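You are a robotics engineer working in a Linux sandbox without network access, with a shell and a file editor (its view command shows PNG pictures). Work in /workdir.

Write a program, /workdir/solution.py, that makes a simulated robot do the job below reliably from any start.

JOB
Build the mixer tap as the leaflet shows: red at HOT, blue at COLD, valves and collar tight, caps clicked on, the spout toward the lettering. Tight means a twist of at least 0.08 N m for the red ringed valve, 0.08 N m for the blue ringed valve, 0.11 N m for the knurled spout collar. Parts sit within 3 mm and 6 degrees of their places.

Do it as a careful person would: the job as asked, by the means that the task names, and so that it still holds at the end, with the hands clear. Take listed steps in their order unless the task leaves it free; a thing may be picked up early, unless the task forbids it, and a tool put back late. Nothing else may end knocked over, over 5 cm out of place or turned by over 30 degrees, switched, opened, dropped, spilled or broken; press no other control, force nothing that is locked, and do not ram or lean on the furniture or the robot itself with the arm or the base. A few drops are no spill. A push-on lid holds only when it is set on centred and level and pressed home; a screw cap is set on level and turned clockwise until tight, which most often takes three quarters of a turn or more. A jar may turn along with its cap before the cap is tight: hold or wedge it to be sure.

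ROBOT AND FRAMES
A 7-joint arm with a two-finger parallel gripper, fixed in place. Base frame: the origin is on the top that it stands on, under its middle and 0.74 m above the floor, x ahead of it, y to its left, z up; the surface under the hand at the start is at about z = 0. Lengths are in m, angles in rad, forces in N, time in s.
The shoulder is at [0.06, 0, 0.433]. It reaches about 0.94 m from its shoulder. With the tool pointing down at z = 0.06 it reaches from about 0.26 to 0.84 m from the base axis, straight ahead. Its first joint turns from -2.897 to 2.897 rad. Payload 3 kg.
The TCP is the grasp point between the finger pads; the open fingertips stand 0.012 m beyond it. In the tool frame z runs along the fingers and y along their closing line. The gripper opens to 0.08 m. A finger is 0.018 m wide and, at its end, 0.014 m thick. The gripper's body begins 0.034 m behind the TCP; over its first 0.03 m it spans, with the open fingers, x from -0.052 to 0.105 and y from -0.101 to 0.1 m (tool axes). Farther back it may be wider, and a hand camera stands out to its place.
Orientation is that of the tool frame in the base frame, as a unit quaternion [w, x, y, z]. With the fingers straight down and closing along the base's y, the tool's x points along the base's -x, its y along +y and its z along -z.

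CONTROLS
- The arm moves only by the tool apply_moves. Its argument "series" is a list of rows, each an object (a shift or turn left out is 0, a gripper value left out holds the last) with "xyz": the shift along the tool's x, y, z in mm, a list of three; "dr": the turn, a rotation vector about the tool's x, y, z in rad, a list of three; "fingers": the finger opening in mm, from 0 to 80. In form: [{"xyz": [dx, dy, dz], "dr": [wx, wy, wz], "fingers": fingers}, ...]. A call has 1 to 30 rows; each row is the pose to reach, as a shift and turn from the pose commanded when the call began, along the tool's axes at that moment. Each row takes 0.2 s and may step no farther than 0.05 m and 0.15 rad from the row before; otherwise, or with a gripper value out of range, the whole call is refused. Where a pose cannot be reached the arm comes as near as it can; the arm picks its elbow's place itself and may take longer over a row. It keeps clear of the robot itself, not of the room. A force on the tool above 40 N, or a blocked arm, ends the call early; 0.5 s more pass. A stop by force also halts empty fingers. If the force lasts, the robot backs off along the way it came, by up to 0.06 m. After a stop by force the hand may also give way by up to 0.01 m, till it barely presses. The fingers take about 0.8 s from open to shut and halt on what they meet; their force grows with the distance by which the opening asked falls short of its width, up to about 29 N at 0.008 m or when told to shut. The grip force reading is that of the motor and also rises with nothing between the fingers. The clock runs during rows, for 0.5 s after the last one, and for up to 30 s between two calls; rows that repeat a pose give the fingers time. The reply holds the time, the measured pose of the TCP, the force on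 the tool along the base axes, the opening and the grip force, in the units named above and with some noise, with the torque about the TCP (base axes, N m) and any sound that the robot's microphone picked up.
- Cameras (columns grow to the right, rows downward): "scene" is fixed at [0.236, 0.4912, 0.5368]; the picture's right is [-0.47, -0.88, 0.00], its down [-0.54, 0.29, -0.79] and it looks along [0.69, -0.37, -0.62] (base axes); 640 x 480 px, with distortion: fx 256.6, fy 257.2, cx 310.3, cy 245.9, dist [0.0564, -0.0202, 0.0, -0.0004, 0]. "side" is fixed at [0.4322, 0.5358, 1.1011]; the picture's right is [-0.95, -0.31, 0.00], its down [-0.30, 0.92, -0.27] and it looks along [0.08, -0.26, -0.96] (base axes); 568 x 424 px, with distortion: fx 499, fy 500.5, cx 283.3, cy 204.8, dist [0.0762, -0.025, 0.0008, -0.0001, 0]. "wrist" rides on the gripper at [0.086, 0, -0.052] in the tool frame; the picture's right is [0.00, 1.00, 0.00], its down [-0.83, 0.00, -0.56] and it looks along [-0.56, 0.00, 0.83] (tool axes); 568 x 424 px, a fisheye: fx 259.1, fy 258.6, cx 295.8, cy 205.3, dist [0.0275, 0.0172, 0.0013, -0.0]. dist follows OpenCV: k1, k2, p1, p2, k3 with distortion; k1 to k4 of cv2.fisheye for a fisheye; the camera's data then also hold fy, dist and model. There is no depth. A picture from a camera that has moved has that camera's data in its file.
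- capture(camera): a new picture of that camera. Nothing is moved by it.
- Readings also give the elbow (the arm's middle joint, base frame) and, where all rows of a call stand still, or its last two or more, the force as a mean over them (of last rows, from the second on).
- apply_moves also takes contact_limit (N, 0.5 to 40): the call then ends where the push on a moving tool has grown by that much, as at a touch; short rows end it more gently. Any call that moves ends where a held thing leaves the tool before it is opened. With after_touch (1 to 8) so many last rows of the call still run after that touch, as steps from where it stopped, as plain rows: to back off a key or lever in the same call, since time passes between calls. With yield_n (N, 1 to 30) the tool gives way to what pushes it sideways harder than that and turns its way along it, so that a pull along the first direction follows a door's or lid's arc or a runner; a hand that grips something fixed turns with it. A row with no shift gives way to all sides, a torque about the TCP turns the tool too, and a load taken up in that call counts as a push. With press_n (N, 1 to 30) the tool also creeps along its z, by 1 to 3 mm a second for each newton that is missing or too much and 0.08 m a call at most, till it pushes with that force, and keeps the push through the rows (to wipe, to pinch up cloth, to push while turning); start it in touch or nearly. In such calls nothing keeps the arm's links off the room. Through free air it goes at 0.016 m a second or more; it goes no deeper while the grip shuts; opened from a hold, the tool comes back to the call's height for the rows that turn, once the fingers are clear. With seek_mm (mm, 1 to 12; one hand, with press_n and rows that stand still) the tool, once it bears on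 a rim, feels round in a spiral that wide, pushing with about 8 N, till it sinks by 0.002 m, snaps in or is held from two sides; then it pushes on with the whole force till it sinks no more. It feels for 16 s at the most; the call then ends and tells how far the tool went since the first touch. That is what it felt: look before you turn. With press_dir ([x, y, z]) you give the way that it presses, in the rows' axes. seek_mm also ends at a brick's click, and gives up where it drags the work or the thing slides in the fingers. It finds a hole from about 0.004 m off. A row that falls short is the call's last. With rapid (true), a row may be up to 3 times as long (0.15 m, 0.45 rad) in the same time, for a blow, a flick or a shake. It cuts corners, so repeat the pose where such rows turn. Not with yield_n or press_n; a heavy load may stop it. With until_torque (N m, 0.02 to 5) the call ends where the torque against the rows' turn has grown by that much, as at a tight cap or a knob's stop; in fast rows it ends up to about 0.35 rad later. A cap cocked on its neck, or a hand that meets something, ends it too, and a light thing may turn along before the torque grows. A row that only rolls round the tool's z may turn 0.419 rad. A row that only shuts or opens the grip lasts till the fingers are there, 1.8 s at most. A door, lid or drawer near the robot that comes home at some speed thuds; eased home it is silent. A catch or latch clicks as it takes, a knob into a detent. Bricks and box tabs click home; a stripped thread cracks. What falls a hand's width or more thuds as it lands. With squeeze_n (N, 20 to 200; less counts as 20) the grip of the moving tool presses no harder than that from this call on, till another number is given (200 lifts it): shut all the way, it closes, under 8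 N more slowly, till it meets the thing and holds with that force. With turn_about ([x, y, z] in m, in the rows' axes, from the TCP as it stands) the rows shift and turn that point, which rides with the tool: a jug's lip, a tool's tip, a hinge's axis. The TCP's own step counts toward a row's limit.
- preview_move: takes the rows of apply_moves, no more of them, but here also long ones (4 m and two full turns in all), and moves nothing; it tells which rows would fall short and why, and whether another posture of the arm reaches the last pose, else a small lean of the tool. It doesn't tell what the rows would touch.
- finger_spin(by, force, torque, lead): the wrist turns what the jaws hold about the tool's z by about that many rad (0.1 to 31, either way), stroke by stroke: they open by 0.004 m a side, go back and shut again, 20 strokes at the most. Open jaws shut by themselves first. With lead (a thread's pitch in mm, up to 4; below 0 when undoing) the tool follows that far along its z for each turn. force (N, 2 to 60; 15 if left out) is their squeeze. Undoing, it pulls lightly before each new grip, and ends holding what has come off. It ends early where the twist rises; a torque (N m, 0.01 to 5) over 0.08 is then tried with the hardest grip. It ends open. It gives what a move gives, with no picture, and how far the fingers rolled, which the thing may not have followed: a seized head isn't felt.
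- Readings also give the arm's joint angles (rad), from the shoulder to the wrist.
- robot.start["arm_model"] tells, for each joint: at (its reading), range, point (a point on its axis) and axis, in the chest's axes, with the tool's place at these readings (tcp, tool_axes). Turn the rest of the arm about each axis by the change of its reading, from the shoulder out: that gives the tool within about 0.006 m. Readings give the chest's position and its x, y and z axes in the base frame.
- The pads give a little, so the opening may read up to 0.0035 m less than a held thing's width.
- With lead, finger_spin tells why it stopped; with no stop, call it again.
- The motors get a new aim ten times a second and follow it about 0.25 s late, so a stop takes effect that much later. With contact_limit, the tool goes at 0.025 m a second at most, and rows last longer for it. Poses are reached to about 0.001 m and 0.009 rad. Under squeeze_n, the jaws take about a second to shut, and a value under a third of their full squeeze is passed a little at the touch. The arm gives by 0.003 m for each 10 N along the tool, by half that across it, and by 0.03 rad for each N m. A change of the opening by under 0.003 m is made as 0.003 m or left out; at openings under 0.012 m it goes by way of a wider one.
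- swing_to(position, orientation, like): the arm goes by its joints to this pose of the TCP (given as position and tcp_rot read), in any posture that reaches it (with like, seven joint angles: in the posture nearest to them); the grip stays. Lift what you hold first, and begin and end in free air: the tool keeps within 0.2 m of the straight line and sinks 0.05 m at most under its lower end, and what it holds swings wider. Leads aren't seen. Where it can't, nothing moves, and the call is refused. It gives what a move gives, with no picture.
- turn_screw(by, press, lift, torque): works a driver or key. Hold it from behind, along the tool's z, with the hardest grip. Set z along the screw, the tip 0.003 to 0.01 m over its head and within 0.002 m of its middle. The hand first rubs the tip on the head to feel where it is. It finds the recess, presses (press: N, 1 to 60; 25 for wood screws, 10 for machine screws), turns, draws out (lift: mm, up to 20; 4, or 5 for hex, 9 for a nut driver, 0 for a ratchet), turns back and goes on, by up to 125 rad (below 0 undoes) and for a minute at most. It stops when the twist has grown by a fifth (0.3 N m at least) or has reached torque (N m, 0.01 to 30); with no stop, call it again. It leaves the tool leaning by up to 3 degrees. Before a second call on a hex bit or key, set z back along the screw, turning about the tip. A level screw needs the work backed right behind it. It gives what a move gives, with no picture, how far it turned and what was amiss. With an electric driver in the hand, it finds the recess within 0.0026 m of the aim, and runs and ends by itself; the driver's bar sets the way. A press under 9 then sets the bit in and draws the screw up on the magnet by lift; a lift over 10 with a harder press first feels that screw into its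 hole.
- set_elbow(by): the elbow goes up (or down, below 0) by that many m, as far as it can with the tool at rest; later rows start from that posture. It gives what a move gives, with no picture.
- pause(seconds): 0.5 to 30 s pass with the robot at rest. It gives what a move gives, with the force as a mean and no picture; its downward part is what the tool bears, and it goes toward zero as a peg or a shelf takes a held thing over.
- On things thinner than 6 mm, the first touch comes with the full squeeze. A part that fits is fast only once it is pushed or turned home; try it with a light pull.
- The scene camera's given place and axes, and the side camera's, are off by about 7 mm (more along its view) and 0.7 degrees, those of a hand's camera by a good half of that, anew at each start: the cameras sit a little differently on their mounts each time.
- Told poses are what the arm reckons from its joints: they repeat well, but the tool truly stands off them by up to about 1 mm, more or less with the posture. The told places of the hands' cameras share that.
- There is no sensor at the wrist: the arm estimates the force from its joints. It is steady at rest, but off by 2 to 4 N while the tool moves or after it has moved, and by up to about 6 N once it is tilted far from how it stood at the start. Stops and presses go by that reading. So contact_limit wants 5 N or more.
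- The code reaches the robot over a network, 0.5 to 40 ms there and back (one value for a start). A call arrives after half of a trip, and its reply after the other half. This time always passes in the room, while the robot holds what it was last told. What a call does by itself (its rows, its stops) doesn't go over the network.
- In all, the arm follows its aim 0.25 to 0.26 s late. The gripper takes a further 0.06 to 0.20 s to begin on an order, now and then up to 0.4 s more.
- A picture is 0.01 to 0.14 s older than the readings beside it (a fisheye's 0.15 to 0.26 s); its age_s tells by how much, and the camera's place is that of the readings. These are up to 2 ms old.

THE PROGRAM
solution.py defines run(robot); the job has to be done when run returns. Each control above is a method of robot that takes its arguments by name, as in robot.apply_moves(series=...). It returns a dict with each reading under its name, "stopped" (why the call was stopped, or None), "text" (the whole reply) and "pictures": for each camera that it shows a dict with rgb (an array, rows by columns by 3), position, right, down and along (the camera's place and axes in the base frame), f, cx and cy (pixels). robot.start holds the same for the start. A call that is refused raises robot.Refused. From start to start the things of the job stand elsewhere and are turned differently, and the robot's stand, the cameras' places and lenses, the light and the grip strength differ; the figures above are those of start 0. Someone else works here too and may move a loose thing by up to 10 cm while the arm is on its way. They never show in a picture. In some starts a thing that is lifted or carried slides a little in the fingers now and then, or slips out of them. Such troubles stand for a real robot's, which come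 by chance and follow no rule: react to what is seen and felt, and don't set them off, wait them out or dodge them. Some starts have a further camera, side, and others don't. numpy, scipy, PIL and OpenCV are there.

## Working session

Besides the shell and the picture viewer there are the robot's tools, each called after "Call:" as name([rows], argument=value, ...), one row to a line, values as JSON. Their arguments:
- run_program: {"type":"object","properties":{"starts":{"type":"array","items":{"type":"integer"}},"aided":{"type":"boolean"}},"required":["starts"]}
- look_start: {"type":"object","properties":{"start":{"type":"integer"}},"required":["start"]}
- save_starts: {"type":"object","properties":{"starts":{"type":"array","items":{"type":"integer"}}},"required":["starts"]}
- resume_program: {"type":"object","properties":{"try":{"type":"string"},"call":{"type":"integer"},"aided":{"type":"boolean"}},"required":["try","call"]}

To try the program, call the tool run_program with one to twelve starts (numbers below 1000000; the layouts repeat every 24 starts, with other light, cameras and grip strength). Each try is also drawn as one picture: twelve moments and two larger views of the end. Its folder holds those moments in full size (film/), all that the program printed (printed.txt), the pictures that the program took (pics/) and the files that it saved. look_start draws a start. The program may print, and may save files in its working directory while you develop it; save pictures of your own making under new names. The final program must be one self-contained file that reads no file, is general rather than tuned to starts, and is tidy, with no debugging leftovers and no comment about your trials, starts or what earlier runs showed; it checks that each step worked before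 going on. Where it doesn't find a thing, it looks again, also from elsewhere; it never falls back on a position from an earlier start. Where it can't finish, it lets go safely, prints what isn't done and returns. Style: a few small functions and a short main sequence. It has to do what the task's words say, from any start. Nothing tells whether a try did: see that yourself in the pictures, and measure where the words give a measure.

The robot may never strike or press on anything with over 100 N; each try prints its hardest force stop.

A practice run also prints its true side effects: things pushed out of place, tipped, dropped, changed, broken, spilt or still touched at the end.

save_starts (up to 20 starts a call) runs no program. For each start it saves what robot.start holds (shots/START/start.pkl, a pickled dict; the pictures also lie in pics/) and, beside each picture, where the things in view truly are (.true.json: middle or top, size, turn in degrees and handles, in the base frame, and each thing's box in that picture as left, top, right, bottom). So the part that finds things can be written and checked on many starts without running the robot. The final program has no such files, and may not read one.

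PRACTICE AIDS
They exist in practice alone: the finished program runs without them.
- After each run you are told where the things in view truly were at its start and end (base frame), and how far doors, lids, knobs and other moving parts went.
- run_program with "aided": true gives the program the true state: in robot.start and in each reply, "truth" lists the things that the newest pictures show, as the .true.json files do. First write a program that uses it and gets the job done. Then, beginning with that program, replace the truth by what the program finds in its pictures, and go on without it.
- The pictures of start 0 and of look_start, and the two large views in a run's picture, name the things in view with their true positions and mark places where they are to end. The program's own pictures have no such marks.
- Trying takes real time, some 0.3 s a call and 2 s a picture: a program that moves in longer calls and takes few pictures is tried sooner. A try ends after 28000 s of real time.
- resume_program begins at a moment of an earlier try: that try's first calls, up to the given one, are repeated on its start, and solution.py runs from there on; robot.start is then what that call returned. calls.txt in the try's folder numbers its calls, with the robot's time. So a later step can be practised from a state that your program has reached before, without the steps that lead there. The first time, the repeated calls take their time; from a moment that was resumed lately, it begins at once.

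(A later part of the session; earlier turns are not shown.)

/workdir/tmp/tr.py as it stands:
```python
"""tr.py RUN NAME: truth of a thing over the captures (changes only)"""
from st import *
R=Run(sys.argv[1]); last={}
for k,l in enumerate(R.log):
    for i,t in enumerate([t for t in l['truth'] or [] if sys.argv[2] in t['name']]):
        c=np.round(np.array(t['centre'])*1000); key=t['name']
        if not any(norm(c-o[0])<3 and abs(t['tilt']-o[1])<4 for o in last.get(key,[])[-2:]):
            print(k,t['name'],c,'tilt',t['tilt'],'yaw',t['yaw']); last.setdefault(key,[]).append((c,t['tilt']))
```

Call:
run_program(starts=[212,213,214,215,216,217,218,219], aided=true)

```text
start 212: the program ran to its end; ended at 416 s after 262 calls; force stops 0; side effects: tap spout on the floor; picture: runs/044_start212/film.png
truly, at the start (base frame, m): valve shroud middle [0.15, 0.422, 0.012], turned -51.0 degrees; cross handle middle [0.25, 0.144, 0.009], turned 133.0 degrees; valve shroud middle [0.671, 0.15, 0.012], turned -162.0 degrees; cross handle middle [0.447, 0.074, 0.009], turned 72.0 degrees; spout bush middle [0.351, 0.223, 0.02], turned -114.0 degrees; swan neck spout middle [0.616, 0.455, 0.106], turned 90.0 degrees; red ringed valve middle [0.36, 0.404, 0.011], turned 87.0 degrees; red handle cap middle [0.057, 0.35, 0.007], turned 85.0 degrees; blue ringed valve middle [0.426, 0.414, 0.011], turned -92.0 degrees; blue handle cap middle [0.652, 0.308, 0.007], turned -159.0 degrees; knurled spout collar middle [0.74, 0.291, 0.014], turned 98.0 degrees; leaflet middle [0.385, 0.614, 0.133], turned -6.0 degrees
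truly, at the end (base frame, m): valve shroud middle [0.15, 0.422, 0.012], turned -51.0 degrees; cross handle middle [0.25, 0.144, 0.009], turned 133.0 degrees; valve shroud middle [0.671, 0.15, 0.012], turned -162.0 degrees; cross handle middle [0.447, 0.074, 0.009], turned 72.0 degrees; spout bush middle [0.4, 0.32, 0.07], turned -116.0 degrees; swan neck spout middle [0.832, -0.539, -0.728], turned -67.0 degrees; red ringed valve middle [0.36, 0.404, 0.011], turned 87.0 degrees; red handle cap middle [0.057, 0.35, 0.007], turned 85.0 degrees; blue ringed valve middle [0.426, 0.414, 0.011], turned -92.0 degrees; blue handle cap middle [0.652, 0.308, 0.007], turned -159.0 degrees; knurled spout collar middle [0.4, 0.32, 0.082], turned 52.0 degrees; leaflet middle [0.385, 0.614, 0.133], turned -6.0 degrees
    ~~~~~~~~~^^^^^^^^^^^^^^
  File "solution.py", line 1467, in grip
    raise Trouble(f"the fingers did not get round the {thing.kind.name}")
<run_path>.Trouble: the fingers did not get round the spout | cpu 48

start 213: the program ran to its end; ended at 477 s after 244 calls; force stops 0; side effects: none; picture: runs/044_start213/film.png
truly, at the start (base frame, m): valve shroud middle [0.831, 0.299, 0.012], turned 106.0 degrees; cross handle middle [0.616, 0.377, 0.009], turned 33.0 degrees; valve shroud middle [0.522, 0.345, 0.012], turned 44.0 degrees; cross handle middle [0.373, -0.151, 0.009], turned -28.0 degrees; spout bush middle [0.786, 0.254, 0.02], turned 79.0 degrees; swan neck spout middle [0.522, -0.05, 0.106], turned -45.0 degrees; red ringed valve middle [0.74, 0.103, 0.011], turned 134.0 degrees; red handle cap middle [0.758, 0.199, 0.007], turned 108.0 degrees; blue ringed valve middle [0.609, 0.107, 0.011], turned 135.0 degrees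; blue handle cap middle [0.445, 0.035, 0.007], turned -12.0 degrees; knurled spout collar middle [0.246, 0.215, 0.014], turned 144.0 degrees
truly, at the end (base frame, m): valve shroud middle [0.831, 0.299, 0.012], turned 106.0 degrees; cross handle middle [0.616, 0.377, 0.009], turned 33.0 degrees; valve shroud middle [0.522, 0.345, 0.012], turned 44.0 degrees; cross handle middle [0.373, -0.151, 0.009], turned -28.0 degrees; spout bush middle [0.58, 0.198, 0.07], turned 124.0 degrees; swan neck spout middle [0.467, 0.326, 0.024], turned 60.0 degrees; red ringed valve middle [0.74, 0.103, 0.011], turned 134.0 degrees; red handle cap middle [0.758, 0.199, 0.007], turned 108.0 degrees; blue ringed valve middle [0.609, 0.107, 0.011], turned 135.0 degrees; blue handle cap middle [0.445, 0.035, 0.007], turned -12.0 degrees; knurled spout collar middle [0.58, 0.198, 0.082], turned 115.0 degrees
           ~~~~~~~~~~~~~~^^^^^^
  File "solution.py", line 1688, in fit_spout
    raise Trouble("the spout lies where it cannot be gripped")
<run_path>.Trouble: the spout lies where it cannot be gripped | cpu 70

start 214: the program ran to its end; ended at 578 s after 317 calls; force stops 0; side effects: none; picture: runs/044_start214/film.png
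truly, at the start (base frame, m): valve shroud middle [0.654, 0.334, 0.012], turned 117.0 degrees; cross handle middle [0.756, 0.134, 0.009], turned -47.0 degrees; valve shroud middle [0.444, 0.136, 0.012], turned -159.0 degrees; cross handle middle [0.295, -0.012, 0.009], turned 5.0 degrees; spout bush middle [0.52, 0.264, 0.02], turned 157.0 degrees; swan neck spout middle [0.487, -0.156, 0.106], turned -45.0 degrees; red ringed valve middle [0.63, 0.051, 0.011], turned -63.0 degrees; red handle cap middle [0.678, 0.271, 0.007], turned 39.0 degrees; blue ringed valve middle [0.638, -0.068, 0.011], turned 128.0 degrees; blue handle cap middle [0.454, -0.09, 0.007], turned 78.0 degrees; knurled spout collar middle [0.364, -0.119, 0.014], turned -8.0 degrees
truly, at the end (base frame, m): valve shroud middle [0.654, 0.334, 0.012], turned 117.0 degrees; cross handle middle [0.756, 0.134, 0.009], turned -47.0 degrees; valve shroud middle [0.444, 0.136, 0.012], turned -159.0 degrees; cross handle middle [0.295, -0.012, 0.009], turned 5.0 degrees; spout bush middle [0.545, 0.092, 0.07], turned 124.0 degrees; swan neck spout middle [0.554, 0.3, 0.03], turned -115.0 degrees; red ringed valve middle [0.63, 0.051, 0.011], turned -63.0 degrees; red handle cap middle [0.678, 0.271, 0.007], turned 39.0 degrees; blue ringed valve middle [0.638, -0.068, 0.011], turned 128.0 degrees; blue handle cap middle [0.454, -0.09, 0.007], turned 78.0 degrees; knurled spout collar middle [0.544, 0.092, 0.082], turned 7.0 degrees; leaflet middle [0.827, -0.071, 0.133], turned -135.0 degrees
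    hover = self.grip(thing, reach)
  File "solution.py", line 1467, in grip
    raise Trouble(f"the fingers did not get round the {thing.kind.name}")
<run_path>.Trouble: the fingers did not get round the spout | cpu 82

start 215: the program ran to its end; ended at 256 s after 127 calls; force stops 0; side effects: none; picture: runs/044_start215/film.png
truly, at the start (base frame, m): valve shroud middle [0.355, 0.147, 0.012], turned 172.0 degrees; cross handle middle [0.21, 0.195, 0.009], turned 71.0 degrees; valve shroud middle [0.781, 0.316, 0.012], turned -84.0 degrees; cross handle middle [0.52, 0.076, 0.009], turned -23.0 degrees; spout bush middle [0.42, 0.422, 0.02], turned 177.0 degrees; swan neck spout middle [0.766, 0.405, 0.106], turned 90.0 degrees; red ringed valve middle [0.49, 0.465, 0.011], turned 93.0 degrees; red handle cap middle [0.299, 0.312, 0.007], turned 21.0 degrees; blue ringed valve middle [0.572, 0.445, 0.011], turned -90.0 degrees; blue handle cap middle [0.716, 0.357, 0.007], turned 110.0 degrees; knurled spout collar middle [0.804, 0.164, 0.014], turned 180.0 degrees; leaflet middle [0.485, 0.585, 0.133], turned -4.0 degrees
truly, at the end (base frame, m): valve shroud middle [0.355, 0.147, 0.012], turned 172.0 degrees; cross handle middle [0.21, 0.195, 0.009], turned 71.0 degrees; valve shroud middle [0.781, 0.316, 0.012], turned -84.0 degrees; cross handle middle [0.52, 0.076, 0.009], turned -23.0 degrees; spout bush middle [0.55, 0.27, 0.07], turned 150.0 degrees; swan neck spout middle [0.902, 0.343, 0.084], turned 45.0 degrees; red ringed valve middle [0.49, 0.465, 0.011], turned 93.0 degrees; red handle cap middle [0.299, 0.312, 0.007], turned 21.0 degrees; blue ringed valve middle [0.572, 0.445, 0.011], turned -90.0 degrees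; blue handle cap middle [0.716, 0.357, 0.007], turned 110.0 degrees; knurled spout collar middle [0.55, 0.27, 0.082], turned 150.0 degrees; leaflet middle [0.485, 0.585, 0.133], turned -4.0 degrees
           ~~~~~~~~~^^^^^^^^^^^^^^^^^^^^^^^^^^^^^^^^^^^^^^^^^^^
  File "solution.py", line 439, in note
    raise Slipped(f"the {lost.kind.name} slipped out of the fingers")
<run_path>.Slipped: the spout slipped out of the fingers | cpu 33

start 216: the program ran to its end; ended at 438 s after 228 calls; force stops 1, the hardest at 51 N; side effects: none; picture: runs/044_start216/film.png
truly, at the start (base frame, m): valve shroud middle [0.819, 0.31, 0.012], turned -178.0 degrees; cross handle middle [0.708, 0.453, 0.009], turned 49.0 degrees; valve shroud middle [0.316, 0.303, 0.012], turned -147.0 degrees; cross handle middle [0.381, 0.237, 0.009], turned 45.0 degrees; spout bush middle [0.459, 0.339, 0.02], turned -56.0 degrees; swan neck spout middle [0.522, -0.05, 0.106], turned -45.0 degrees; red ringed valve middle [0.735, 0.102, 0.011], turned -57.0 degrees; red handle cap middle [0.726, 0.382, 0.007], turned -12.0 degrees; blue ringed valve middle [0.631, 0.118, 0.011], turned -40.0 degrees; blue handle cap middle [0.415, -0.009, 0.007], turned -33.0 degrees; knurled spout collar middle [0.435, -0.167, 0.014], turned 111.0 degrees
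truly, at the end (base frame, m): valve shroud middle [0.819, 0.31, 0.012], turned -178.0 degrees; cross handle middle [0.708, 0.453, 0.009], turned 49.0 degrees; valve shroud middle [0.316, 0.303, 0.012], turned -147.0 degrees; cross handle middle [0.381, 0.237, 0.009], turned 45.0 degrees; spout bush middle [0.58, 0.198, 0.07], turned 8.0 degrees; swan neck spout middle [0.537, 0.241, 0.163], turned -135.0 degrees; red ringed valve middle [0.735, 0.102, 0.011], turned -57.0 degrees; red handle cap middle [0.726, 0.382, 0.007], turned -12.0 degrees; blue ringed valve middle [0.631, 0.118, 0.011], turned -40.0 degrees; blue handle cap middle [0.415, -0.009, 0.007], turned -33.0 degrees; knurled spout collar middle [0.58, 0.198, 0.082], turned 142.0 degrees
Trying again: the hand met something
built | cpu 56

start 217: the program ran to its end; ended at 380 s after 169 calls; force stops 0; side effects: none; picture: runs/044_start217/film.png
truly, at the start (base frame, m): valve shroud middle [0.524, 0.169, 0.012], turned 124.0 degrees; cross handle middle [0.521, -0.006, 0.009], turned 56.0 degrees; valve shroud middle [0.583, 0.556, 0.012], turned 102.0 degrees; cross handle middle [0.649, 0.272, 0.009], turned 119.0 degrees; spout bush middle [0.334, 0.095, 0.02], turned 143.0 degrees; swan neck spout middle [0.468, 0.545, 0.106], turned 135.0 degrees; red ringed valve middle [0.388, 0.395, 0.011], turned -32.0 degrees; red handle cap middle [0.267, 0.078, 0.007], turned 152.0 degrees; blue ringed valve middle [0.429, 0.44, 0.011], turned -20.0 degrees; blue handle cap middle [0.57, 0.478, 0.007], turned 1.0 degrees; knurled spout collar middle [0.725, 0.439, 0.014], turned -168.0 degrees; leaflet middle [0.139, 0.469, 0.133], turned 51.0 degrees
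truly, at the end (base frame, m): valve shroud middle [0.524, 0.169, 0.012], turned 124.0 degrees; cross handle middle [0.521, -0.006, 0.009], turned 56.0 degrees; valve shroud middle [0.583, 0.556, 0.012], turned 102.0 degrees; cross handle middle [0.649, 0.272, 0.009], turned 119.0 degrees; spout bush middle [0.41, 0.297, 0.07], turned -172.0 degrees; swan neck spout middle [0.453, 0.255, 0.163], turned 45.0 degrees; red ringed valve middle [0.388, 0.395, 0.011], turned -32.0 degrees; red handle cap middle [0.267, 0.078, 0.007], turned 152.0 degrees; blue ringed valve middle [0.429, 0.44, 0.011], turned -20.0 degrees; blue handle cap middle [0.57, 0.478, 0.007], turned 1.0 degrees; knurled spout collar middle [0.41, 0.297, 0.082], turned 178.0 degrees
built | cpu 46

start 218: the program ran to its end; ended at 598 s after 356 calls; force stops 0; side effects: none; picture: runs/044_start218/film.png
truly, at the start (base frame, m): valve shroud middle [0.468, 0.34, 0.012], turned 32.0 degrees; cross handle middle [0.839, 0.177, 0.009], turned 109.0 degrees; valve shroud middle [0.331, -0.104, 0.012], turned 106.0 degrees; cross handle middle [0.354, 0.216, 0.009], turned 94.0 degrees; spout bush middle [0.639, 0.379, 0.02], turned -57.0 degrees; swan neck spout middle [0.558, -0.086, 0.106], turned -45.0 degrees; red ringed valve middle [0.705, -0.039, 0.011], turned 94.0 degrees; red handle cap middle [0.778, 0.4, 0.007], turned 37.0 degrees; blue ringed valve middle [0.622, 0.05, 0.011], turned -40.0 degrees; blue handle cap middle [0.485, -0.023, 0.007], turned 147.0 degrees; knurled spout collar middle [0.356, -0.009, 0.014], turned 111.0 degrees
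truly, at the end (base frame, m): valve shroud middle [0.474, 0.314, 0.012], turned 20.0 degrees; cross handle middle [0.839, 0.177, 0.009], turned 109.0 degrees; valve shroud middle [0.331, -0.104, 0.012], turned 106.0 degrees; cross handle middle [0.354, 0.216, 0.009], turned 94.0 degrees; spout bush middle [0.615, 0.163, 0.07], turned 6.0 degrees; swan neck spout middle [0.573, 0.206, 0.163], turned -135.0 degrees; red ringed valve middle [0.705, -0.039, 0.011], turned 94.0 degrees; red handle cap middle [0.778, 0.4, 0.007], turned 37.0 degrees; blue ringed valve middle [0.622, 0.05, 0.011], turned -40.0 degrees; blue handle cap middle [0.485, -0.023, 0.007], turned 147.0 degrees; knurled spout collar middle [0.615, 0.163, 0.082], turned 126.0 degrees
Trying again: the spout does not go on
Trying again: the spout slipped out of the fingers
built | cpu 73

start 219: the program ran to its end; ended at 634 s after 303 calls; force stops 0; side effects: none; picture: runs/044_start219/film.png
truly, at the start (base frame, m): valve shroud middle [0.758, -0.303, 0.012], turned 28.0 degrees; cross handle middle [0.796, -0.166, 0.009], turned -180.0 degrees; valve shroud middle [0.09, -0.317, 0.012], turned -116.0 degrees; cross handle middle [0.221, -0.255, 0.009], turned -111.0 degrees; spout bush middle [0.616, -0.102, 0.02], turned -88.0 degrees; swan neck spout middle [0.234, -0.405, 0.106], turned -90.0 degrees; red ringed valve middle [0.545, -0.377, 0.011], turned 37.0 degrees; red handle cap middle [0.577, -0.147, 0.007], turned 140.0 degrees; blue ringed valve middle [0.416, -0.446, 0.011], turned 87.0 degrees; blue handle cap middle [0.221, -0.324, 0.007], turned 103.0 degrees; knurled spout collar middle [0.124, -0.215, 0.014], turned -28.0 degrees
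truly, at the end (base frame, m): valve shroud middle [0.758, -0.303, 0.012], turned 28.0 degrees; cross handle middle [0.796, -0.166, 0.009], turned -180.0 degrees; valve shroud middle [0.09, -0.317, 0.012], turned -116.0 degrees; cross handle middle [0.221, -0.255, 0.009], turned -111.0 degrees; spout bush middle [0.449, -0.27, 0.07], turned -118.0 degrees; swan neck spout middle [0.584, -0.024, 0.012], turned 169.0 degrees; red ringed valve middle [0.545, -0.377, 0.011], turned 37.0 degrees; red handle cap middle [0.577, -0.147, 0.007], turned 140.0 degrees; blue ringed valve middle [0.416, -0.446, 0.011], turned 87.0 degrees; blue handle cap middle [0.221, -0.324, 0.007], turned 103.0 degrees; knurled spout collar middle [0.45, -0.27, 0.082], turned 30.0 degrees
    shift = self.approach(thing, reach)
  File "solution.py", line 1450, in approach
    raise Trouble(f"the {thing.kind.name} is not where it was")
<run_path>.Trouble: the spout is not where it was | cpu 87
```

```bash
cd /workdir; for s in 212 213 214 219; do echo "--- $s"; grep "== spout" -A400 runs/044_start$s/log.txt | grep -v "File\|~~\|^    \|aim\|== spout" | sed 's/np.float64//g; s/DBG //' | cut -c1-130 | head -19; python3 tmp/tr.py 044_start$s swan | tail -3; done
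```

```text
--- 212
[28][29]spouts [(0.32), (0.49), (0.32), (0.0), (0.09)]
[30]spout 0.55 [350. 327. 195.] [ 1.9 -4.4  0.4]
swivel 90.1 [-5.3  2.1 -0.3] [  3.2   2.1 -90.1]
[31]refit spout 0.51 [-2.6  0.8 -1. ]
grip spout 0.0 22 cost 0.1 tilt 4 [ 1.   0.  -0.1  2.6 -0.2  0.5  0.9]
Trying again: the fingers did not get round the spout
[32]spout 0.52 [350. 325. 195.] [ 2.1 -2.8  0.5]
swivel 88.4 [-3.9  1.4 -0.9] [  3.4   1.8 -88.4]
[33]refit spout 0.52 [-1.7  0.2 -0.8]
grip spout 0.0 22 cost 0.1 tilt 4 [ 1.   0.  -0.1  2.6 -0.1  0.5  0.9]
Trying again: the fingers did not get round the spout
[34]spout 0.55 [350. 324. 194.] [ 2.5 -2.   0.4]
swivel 90.1 [-1.5  0.2 -2.1] [  2.5   1.4 -90.1]
[35]refit spout 0.44 [ 0.8  1.  -0.2]
grip spout 0.0 22 cost 0.1 tilt 3 [ 1.   0.  -0.1  2.6 -0.1  0.5  0.9]
Trying again: the fingers did not get round the spout
[36]spout 0.54 [354. 324. 194.] [ 2.8 -1.1  0. ]
swivel 90.0 [-1.5  4.2 -2.1] [  2.6   1.5 -90. ]
[37]refit spout 0.43 [ 2.   0.8 -0. ]
0 swan neck spout [616. 455. 106.] tilt 1 yaw 90.0
28 swan neck spout [ 832. -539. -728.] tilt 91 yaw -67.0
--- 213
[26][27]spouts [(0.31), (0.42), (0.31)]
[28]spout 0.37 [540. 168. 194.] [-9.3  8.3  0.1]
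[29]spout 0.25 [541. 168. 194.] [-8.8  8.4  0.1]
[30]spout 0.27 [541. 167. 195.] [-8.9  8.1  0.3]
[31][32]spouts [(0.33), (0.39), (0.31)]
[33][34][35][36][37][38]spouts [(0.32), (0.01), (0.5), (0.43), (0.43)]
[39]spout 0.64 [505. 321.  12.] [-4.3  0.7  0. ]
[40]spout 0.55 [507. 319.  12.] [-1.9 -1.6  0. ]
swivel -107.3 [275.9 -35.1 -51. ] [-60.8 -82.7  81.3]
Trying again: the spout lies where it cannot be gripped
[41]spout 0.48 [506. 322.  12.] [-1.4  3.1  0. ]
[42]spout 0.5 [509. 321.  12.] [1.5 1.9 0. ]
swivel -107.0 [276.1 -38.4 -51. ] [-61.  -82.4  81. ]
Trying again: the spout lies where it cannot be gripped
[43]spout 0.64 [505. 319.  12.] [-3.8 -1.7  0. ]
[44]spout 0.58 [506. 319.  12.] [-3.4 -1.3  0. ]
swivel -106.4 [277.6 -36.4 -51. ] [-61.3 -82.   80.6]
Trying again: the spout lies where it cannot be gripped
[45]spout 0.54 [504. 323.  12.] [-1.4  3.2  0. ]
0 swan neck spout [522. -50. 106.] tilt 1 yaw -45.0
26 swan neck spout [467. 326.  24.] tilt 90 yaw 60.0
--- 214
[28][29]spouts [(0.36), (0.41), (0.14)]
[30][31][32][33][34][35]spouts [(0.33), (0.13), (0.33), (0.31), (0.3)]
[36][37]spouts [(0.36), 0.0, (0.15)]
[38][39][40]elbow 283 75
[41][42][43]spouts [(0.31), 0.0, (0.27), (0.31), (0.22)]
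[44][45]spouts [(0.36), (0.45), (0.28), (0.27), (0.29)]
[46]spout 0.55 [512.  60. 197.] [-6.4  8.8  0.6]
swivel -90.2 [ 3.1 -3.4  0.3] [-2.6  0.7 90.2]
[47]refit spout 0.49 [-1.4 -1.2 -0.3]
grip spout 0.0 22 cost 0.1 tilt 3 [-0.1  0.1  0.3  2.5  0.1  0.5 -0.7]
Trying again: the fingers did not get round the spout
[48]spout 0.54 [511.  62. 197.] [ 0.1  2.9 -0. ]
swivel -90.1 [ 6.4 -3.5 -0.1] [-3.   0.2 90.1]
[49]refit spout 0.53 [ 0.2 -1.9 -0.4]
grip spout 0.0 22 cost 0.1 tilt 3 [-0.1  0.1  0.2  2.5  0.1  0.5 -0.7]
Trying again: the fingers did not get round the spout
[50]spout 0.55 [512.  64. 197.] [0.5 3.6 0.7]
swivel -90.2 [ 8.8 -4.  -0.2] [-3.1 -0.7 90.3]
[51]refit spout 0.5 [ 0.5 -2.2 -0.2]
0 swan neck spout [ 487. -156.  106.] tilt 1 yaw -45.0
28 swan neck spout [554. 300.  30.] tilt 92 yaw -115.0
--- 219
[35][36]spouts [(0.34), (0.47), (0.0)]
[37]spout 0.38 [ 393. -268.  193.] [ 2.5 10.7  0.2]
[38]spout 0.33 [ 394. -268.  193.] [ 2.8 10.6  0.2]
[39]spout 0.3 [ 393. -269.  193.] [ 2.5 10.4 -0.5]
[40][41]spouts [(0.34), (0.47), (0.0)]
[42]spout 0.35 [ 396. -288.  194.] [ 3.6 -8.9  0.6]
[43]spout 0.3 [ 395. -289.  194.] [ 2.9 -9.6  0.5]
[44]spout 0.32 [ 395. -289.  193.] [ 2.5 -9.2 -0. ]
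[45][46]spouts [(0.39), (0.45), (0.52), (0.45), (0.43)]
[47]spout 0.57 [618. -29.  12.] [1.  2.8 0. ]
elbow 110 52
[48]spout 0.58 [618. -30.  12.] [1.2 2.7 0. ]
swivel -162.0 [325.3 -54.5 -51. ] [ -18.8 -118.7  116.6]
[49]refit spout 0.0 [0. 0. 0.]
Trying again: the spout is not where it was
[50]spout 0.6 [623. -31.  12.] [ 4.4 -1.4  0. ]
[51]spout 0.62 [622. -31.  12.] [ 4.2 -1.4  0. ]
swivel -162.3 [323.4 -58.4 -51. ] [ -18.5 -118.8  116.7]
[52]refit spout 0.0 [0. 0. 0.]
0 swan neck spout [ 234. -405.  106.] tilt 1 yaw -90.0
35 swan neck spout [584. -24.  12.] tilt 91 yaw 169.0
```

```bash
cd /workdir; for s in 215 216 217 218; do echo "--- $s"; grep "== collar" -A400 runs/044_start$s/log.txt | grep "height" -A400| grep -v "File\|~~\|^    \|aim\|== spout" | sed 's/np.float64//g; s/DBG //' | cut -c1-130 | head -60;  done
```

```text
--- 215
height 0.0 0.75
[26]spout 0.54 [757. 406. 137.] [ 3.4  0.3 -2.9]
[27]refit spout 0.61 [ 3.3 -0.6 -1.8]
grip spout 20.9 22 cost 3.4 tilt 9 [ 0.6  1.1 -0.1  1.   0.   0.9  0.6]
event apply_moves call 126 255.9 None stopped in row 2: the held thing left the tool; the commanded pose is now the measured one [
Traceback (most recent call last):
<run_path>.Slipped: the spout slipped out of the fingers
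end [('shroud', 0, 172.0, 0), ('handle', 0, 71.0, 0), ('shroud', 0, -84.0, 0), ('handle', 0, -23.0, 0), ('bush', 0, 150.0, 50), ('
--- 216
height 0.0 0.67
[27]spout 0.51 [531. -45. 137.] [ 0.4 -3.7 -2.3]
[28]refit spout 0.58 [-1.2 -2.  -2.3]
grip spout 20.8 22 cost 1.2 tilt 21 [ 0.3  0.3 -0.4  2.5  1.2  0.4  1.2]
[29][30]spouts [(0.32), (0.38), (0.36), (0.35), (0.31)]
[31][32][33][34][35][36]spouts [(0.36), 0.0, (0.65), (0.59), (0.59)]
[37]spout 0.61 [544. 550.  12.] [1.2 1.8 0. ]
[38]spout 0.63 [544. 551.  12.] [1.5 2.2 0. ]
swivel 168.4 [290.2 -84.7 -51. ] [ -12.5  122.2 -120.1]
[39]refit spout 0.59 [-2.5  1.7  0. ]
grip spout 20.8 22 cost 12.7 tilt 1 [ 0.9  1.2 -0.   1.2  0.1  0.7 -0.1]
[40]hand 0.55 [-0.2 -0.8 -0.1] [-0.2 -0.1  0.3]
foot [ 0.3  0.1 -0.2] tilt 90 [-0.2  1.2  0.4  1.2  0.6  2.  -2.4]
event apply_moves call 197 394.2 None stopped in row 9: the force on the tool passed its limit at 51 N (the readings are from af [
spout 0.0 [613. 237. 195.] [0. 0. 0.]
[42]spout 0.53 [615. 237. 194.] [ 1.2 -0.5 -1.2]
swivel 88.2 [-0.9  2.9 -0.3] [  3.2   4.4 -88.1]
[43]refit spout 0.61 [ 1.8  1.1 -1.4]
grip spout 20.5 22 cost 0.2 tilt 5 [ 0.4  0.4 -0.   1.9 -0.   0.8 -0.4]
[44]spout 0.54 [578. 251. 191.] [ 0.3 -0.7 -2. ]
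swivel 43.8 [-2.3  2.7 -2.5] [  2.    5.2 -43.8]
[45]refit spout 0.62 [ 0.1  3.  -1.2]
grip spout 20.8 22 cost 0.1 tilt 6 [ 0.4  0.4  0.1  2.1 -0.2  0.8 -1. ]
[46]spout 0.59 [542. 236. 189.] [ 2.  -1.4 -0.6]
swivel 0.1 [-3.8 -0.6 -4. ] [-0.4  5.7 -0. ]
built
end [('shroud', 0, -178.0, 0), ('handle', 0, 49.0, 0), ('shroud', 0, -147.0, 0), ('handle', 0, 45.0, 0), ('bush', 1, 8.0, 50), ('s
--- 217
height 0.0 0.73
[24]spout 0.48 [461. 538. 139.] [ 1.1  1.  -0.6]
[25]refit spout 0.59 [ 2.7  3.7 -2.2]
grip spout 20.8 22 cost 0.3 tilt 2 [ 0.9  0.7  0.1  1.7 -0.1  0.8  0.2]
[26][27]spouts [(0.32), (0.43), (0.46), (0.47), (0.45)]
[28]spout 0.64 [428. -71.  12.] [-1.4 -2.6  0. ]
[29]spout 0.58 [428. -70.  12.] [-1.1 -2.   0. ]
swivel -15.7 [ 266.7 -387.5  -51. ] [-90.4 -12.4  12.2]
[30]refit spout 0.6 [-1.5 -3.7  0. ]
grip spout 20.8 22 cost 8.1 tilt 1 [-0.3  0.7  0.2  2.7  0.6 -0.3 -1.7]
[31]hand 0.54 [-0.1  0.5 -0. ] [-0.   0.2  0.3]
foot [-0.1  1.1  0. ] tilt 91 [ 1.4  0.6 -0.3  2.7 -2.3  1.5 -3. ]
[33]spout 0.36 [415. 248. 196.] [-9.7 -0.2  0.8]
[34]spout 0.58 [426. 246. 193.] [ 0.9 -1.8 -1.7]
swivel 29.9 [ 0.1  1.1 -1.2] [  1.    4.4 -29.8]
[35]refit spout 0.52 [ 0.3 -1.8 -2. ]
grip spout 20.8 22 cost 0.1 tilt 5 [ 0.8  0.  -0.2  2.6  0.2  0.5  1.7]
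[36]spout 0.51 [449. 260. 190.] [-1.1  1.  -1.7]
swivel -0.3 [-3.   0.2 -4.2] [-0.1  5.4  0.4]
built
end [('shroud', 0, 124.0, 0), ('handle', 0, 56.0, 0), ('shroud', 0, 102.0, 0), ('handle', 0, 119.0, 0), ('bush', 1, -172.0, 50), (
--- 218
height 0.0 0.64
[26]spout 0.54 [565. -78. 137.] [-2.  -2.  -2.2]
[27]refit spout 0.56 [-2.2 -1.7 -2.6]
grip spout 20.8 22 cost 1.1 tilt 20 [-0.   0.3 -0.1  2.4  1.   0.4  1.3]
[28][29]spouts [(0.36), (0.38), (0.51), (0.53), (0.47)]
[30]spout 0.64 [476. 413.  12.] [ 2.2 -0.5  0. ]
[31]spout 0.62 [476. 414.  12.] [ 1.9 -0.3  0. ]
swivel -3.8 [ 240.9 -214.2  -51. ] [-91.  -3.   3.]
elbow 107 37
[32]refit spout 0.63 [-0.9 -1.3  0. ]
grip spout 20.6 22 cost 12.9 tilt 13 [ 0.6  0.9  0.1  2.  -0.5  0.  -2.9]
[33]hand 0.64 [-1.   0.4  6. ] [ 0.7 -2.   0.6]
foot [ 0.5  0.6 29.2] tilt 76 [-0.2  1.1  0.3  1.2  0.5  1.9 -2.4]
[35]hand 0.63 [ 0.5  0.4 -0.3] [0.5 0.6 0.3]
foot [-0.2  0.1 28.8] tilt 76 [-0.2  1.1  0.4  1.2  0.5  1.9 -2.4]
[37]hand 0.64 [ 0.  -0.   0.6] [ 0.4 -0.1 -0. ]
foot [ 0.3  0.1 29. ] tilt 76 [-0.2  1.1  0.4  1.2  0.5  1.9 -2.4]
[39]hand 0.64 [0.2 0.2 0.1] [0.1 0.  0.1]
foot [-0.2  0.3 30.5] tilt 76 [-0.2  1.1  0.4  1.2  0.5  1.9 -2.4]
[41]hand 0.61 [ 2.2 -0.4  0.8] [ 0.   0.8 -0.2]
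foot [-0.5  0.3 28.2] tilt 77 [-0.2  1.1  0.4  1.2  0.5  1.9 -2.4]
Trying again: the spout does not go on
[43]hand 0.61 [-0.   0.3  0.2] [-0.3  0.3 -0.5]
foot [-1.  -0.6 29.5] tilt 77 [ 0.   0.6  0.2  2.4 -2.2  1.3 -3.4]
[45]hand 0.59 [ 0.2 -0.   1.6] [ 0.3  1.  -0.2]
foot [-0.2  0.8 29. ] tilt 78 [ 0.   0.6  0.2  2.4 -2.2  1.3 -3.3]
[47]hand 0.59 [-0.2  0.1 -1.1] [0.1 0.6 0.1]
foot [-0.1 -0.1 29.5] tilt 79 [ 0.1  0.6  0.1  2.4 -2.2  1.3 -3.3]
event apply_moves call 260 441.6 None stopped in row 8: the held thing left the tool; the commanded pose is now the measured one [
Trying again: the spout slipped out of the fingers
[49][50]spouts [(0.38), (0.38), (0.18)]
[51][52][53][54][55][56]spouts [(0.39), (0.21), (0.57), (0.54), (0.51)]
[57]spout 0.6 [ 541. -159.   12.] [ 4.4 -2.1  0. ]
[58]spout 0.61 [ 539. -160.   12.] [ 2.6 -2.3  0. ]
swivel -132.6 [-46.1 340.8 -51. ] [ -44.  -100.2   98.5]
[59]refit spout 0.56 [-0.7  1.8  0. ]
grip spout 20.6 22 cost 12.7 tilt 13 [ 0.   0.8 -0.2  2.1  0.3  0.5 -0.4]
[60]hand 0.62 [ 0.1 -0.3  2.7] [ 0.6 -0.7  0.2]
foot [ 0.2  0.1 -0.1] tilt 77 [-0.2  1.2  0.3  1.1  0.6  1.9 -2.5]
[62]spout 0.54 [649. 204. 195.] [-1.   1.2  0. ]
swivel 81.4 [-2.9  1.4  0.3] [  3.    3.5 -81.4]
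[63]refit spout 0.61 [ 3.2  2.3 -3. ]
grip spout 21.0 22 cost 0.1 tilt 7 [ 0.4  0.5 -0.1  1.8 -0.   0.9 -0.5]
[64]spout 0.5 [611. 215. 192.] [ 0.5 -4.1 -0.4]
swivel 39.6 [-3.3  1.8 -2.4] [  1.7   5.  -39.5]
[65]refit spout 0.58 [-0.8  4.3 -1.6]
grip spout 21.0 22 cost 0.1 tilt 6 [ 0.4  0.4  0.   2.  -0.2  0.8 -1.2]
[66]spout 0.57 [578. 202. 189.] [ 2.5 -1.9 -0.5]
swivel 0.5 [-2.7  0.2 -4.2] [ 0.2  5.5 -0.5]
built
end [('shroud', 0, 20.0, 0), ('handle', 0, 109.0, 0), ('shroud', 0, 106.0, 0), ('handle', 0, 94.0, 0), ('bush', 1, 6.0, 50), ('spo
```

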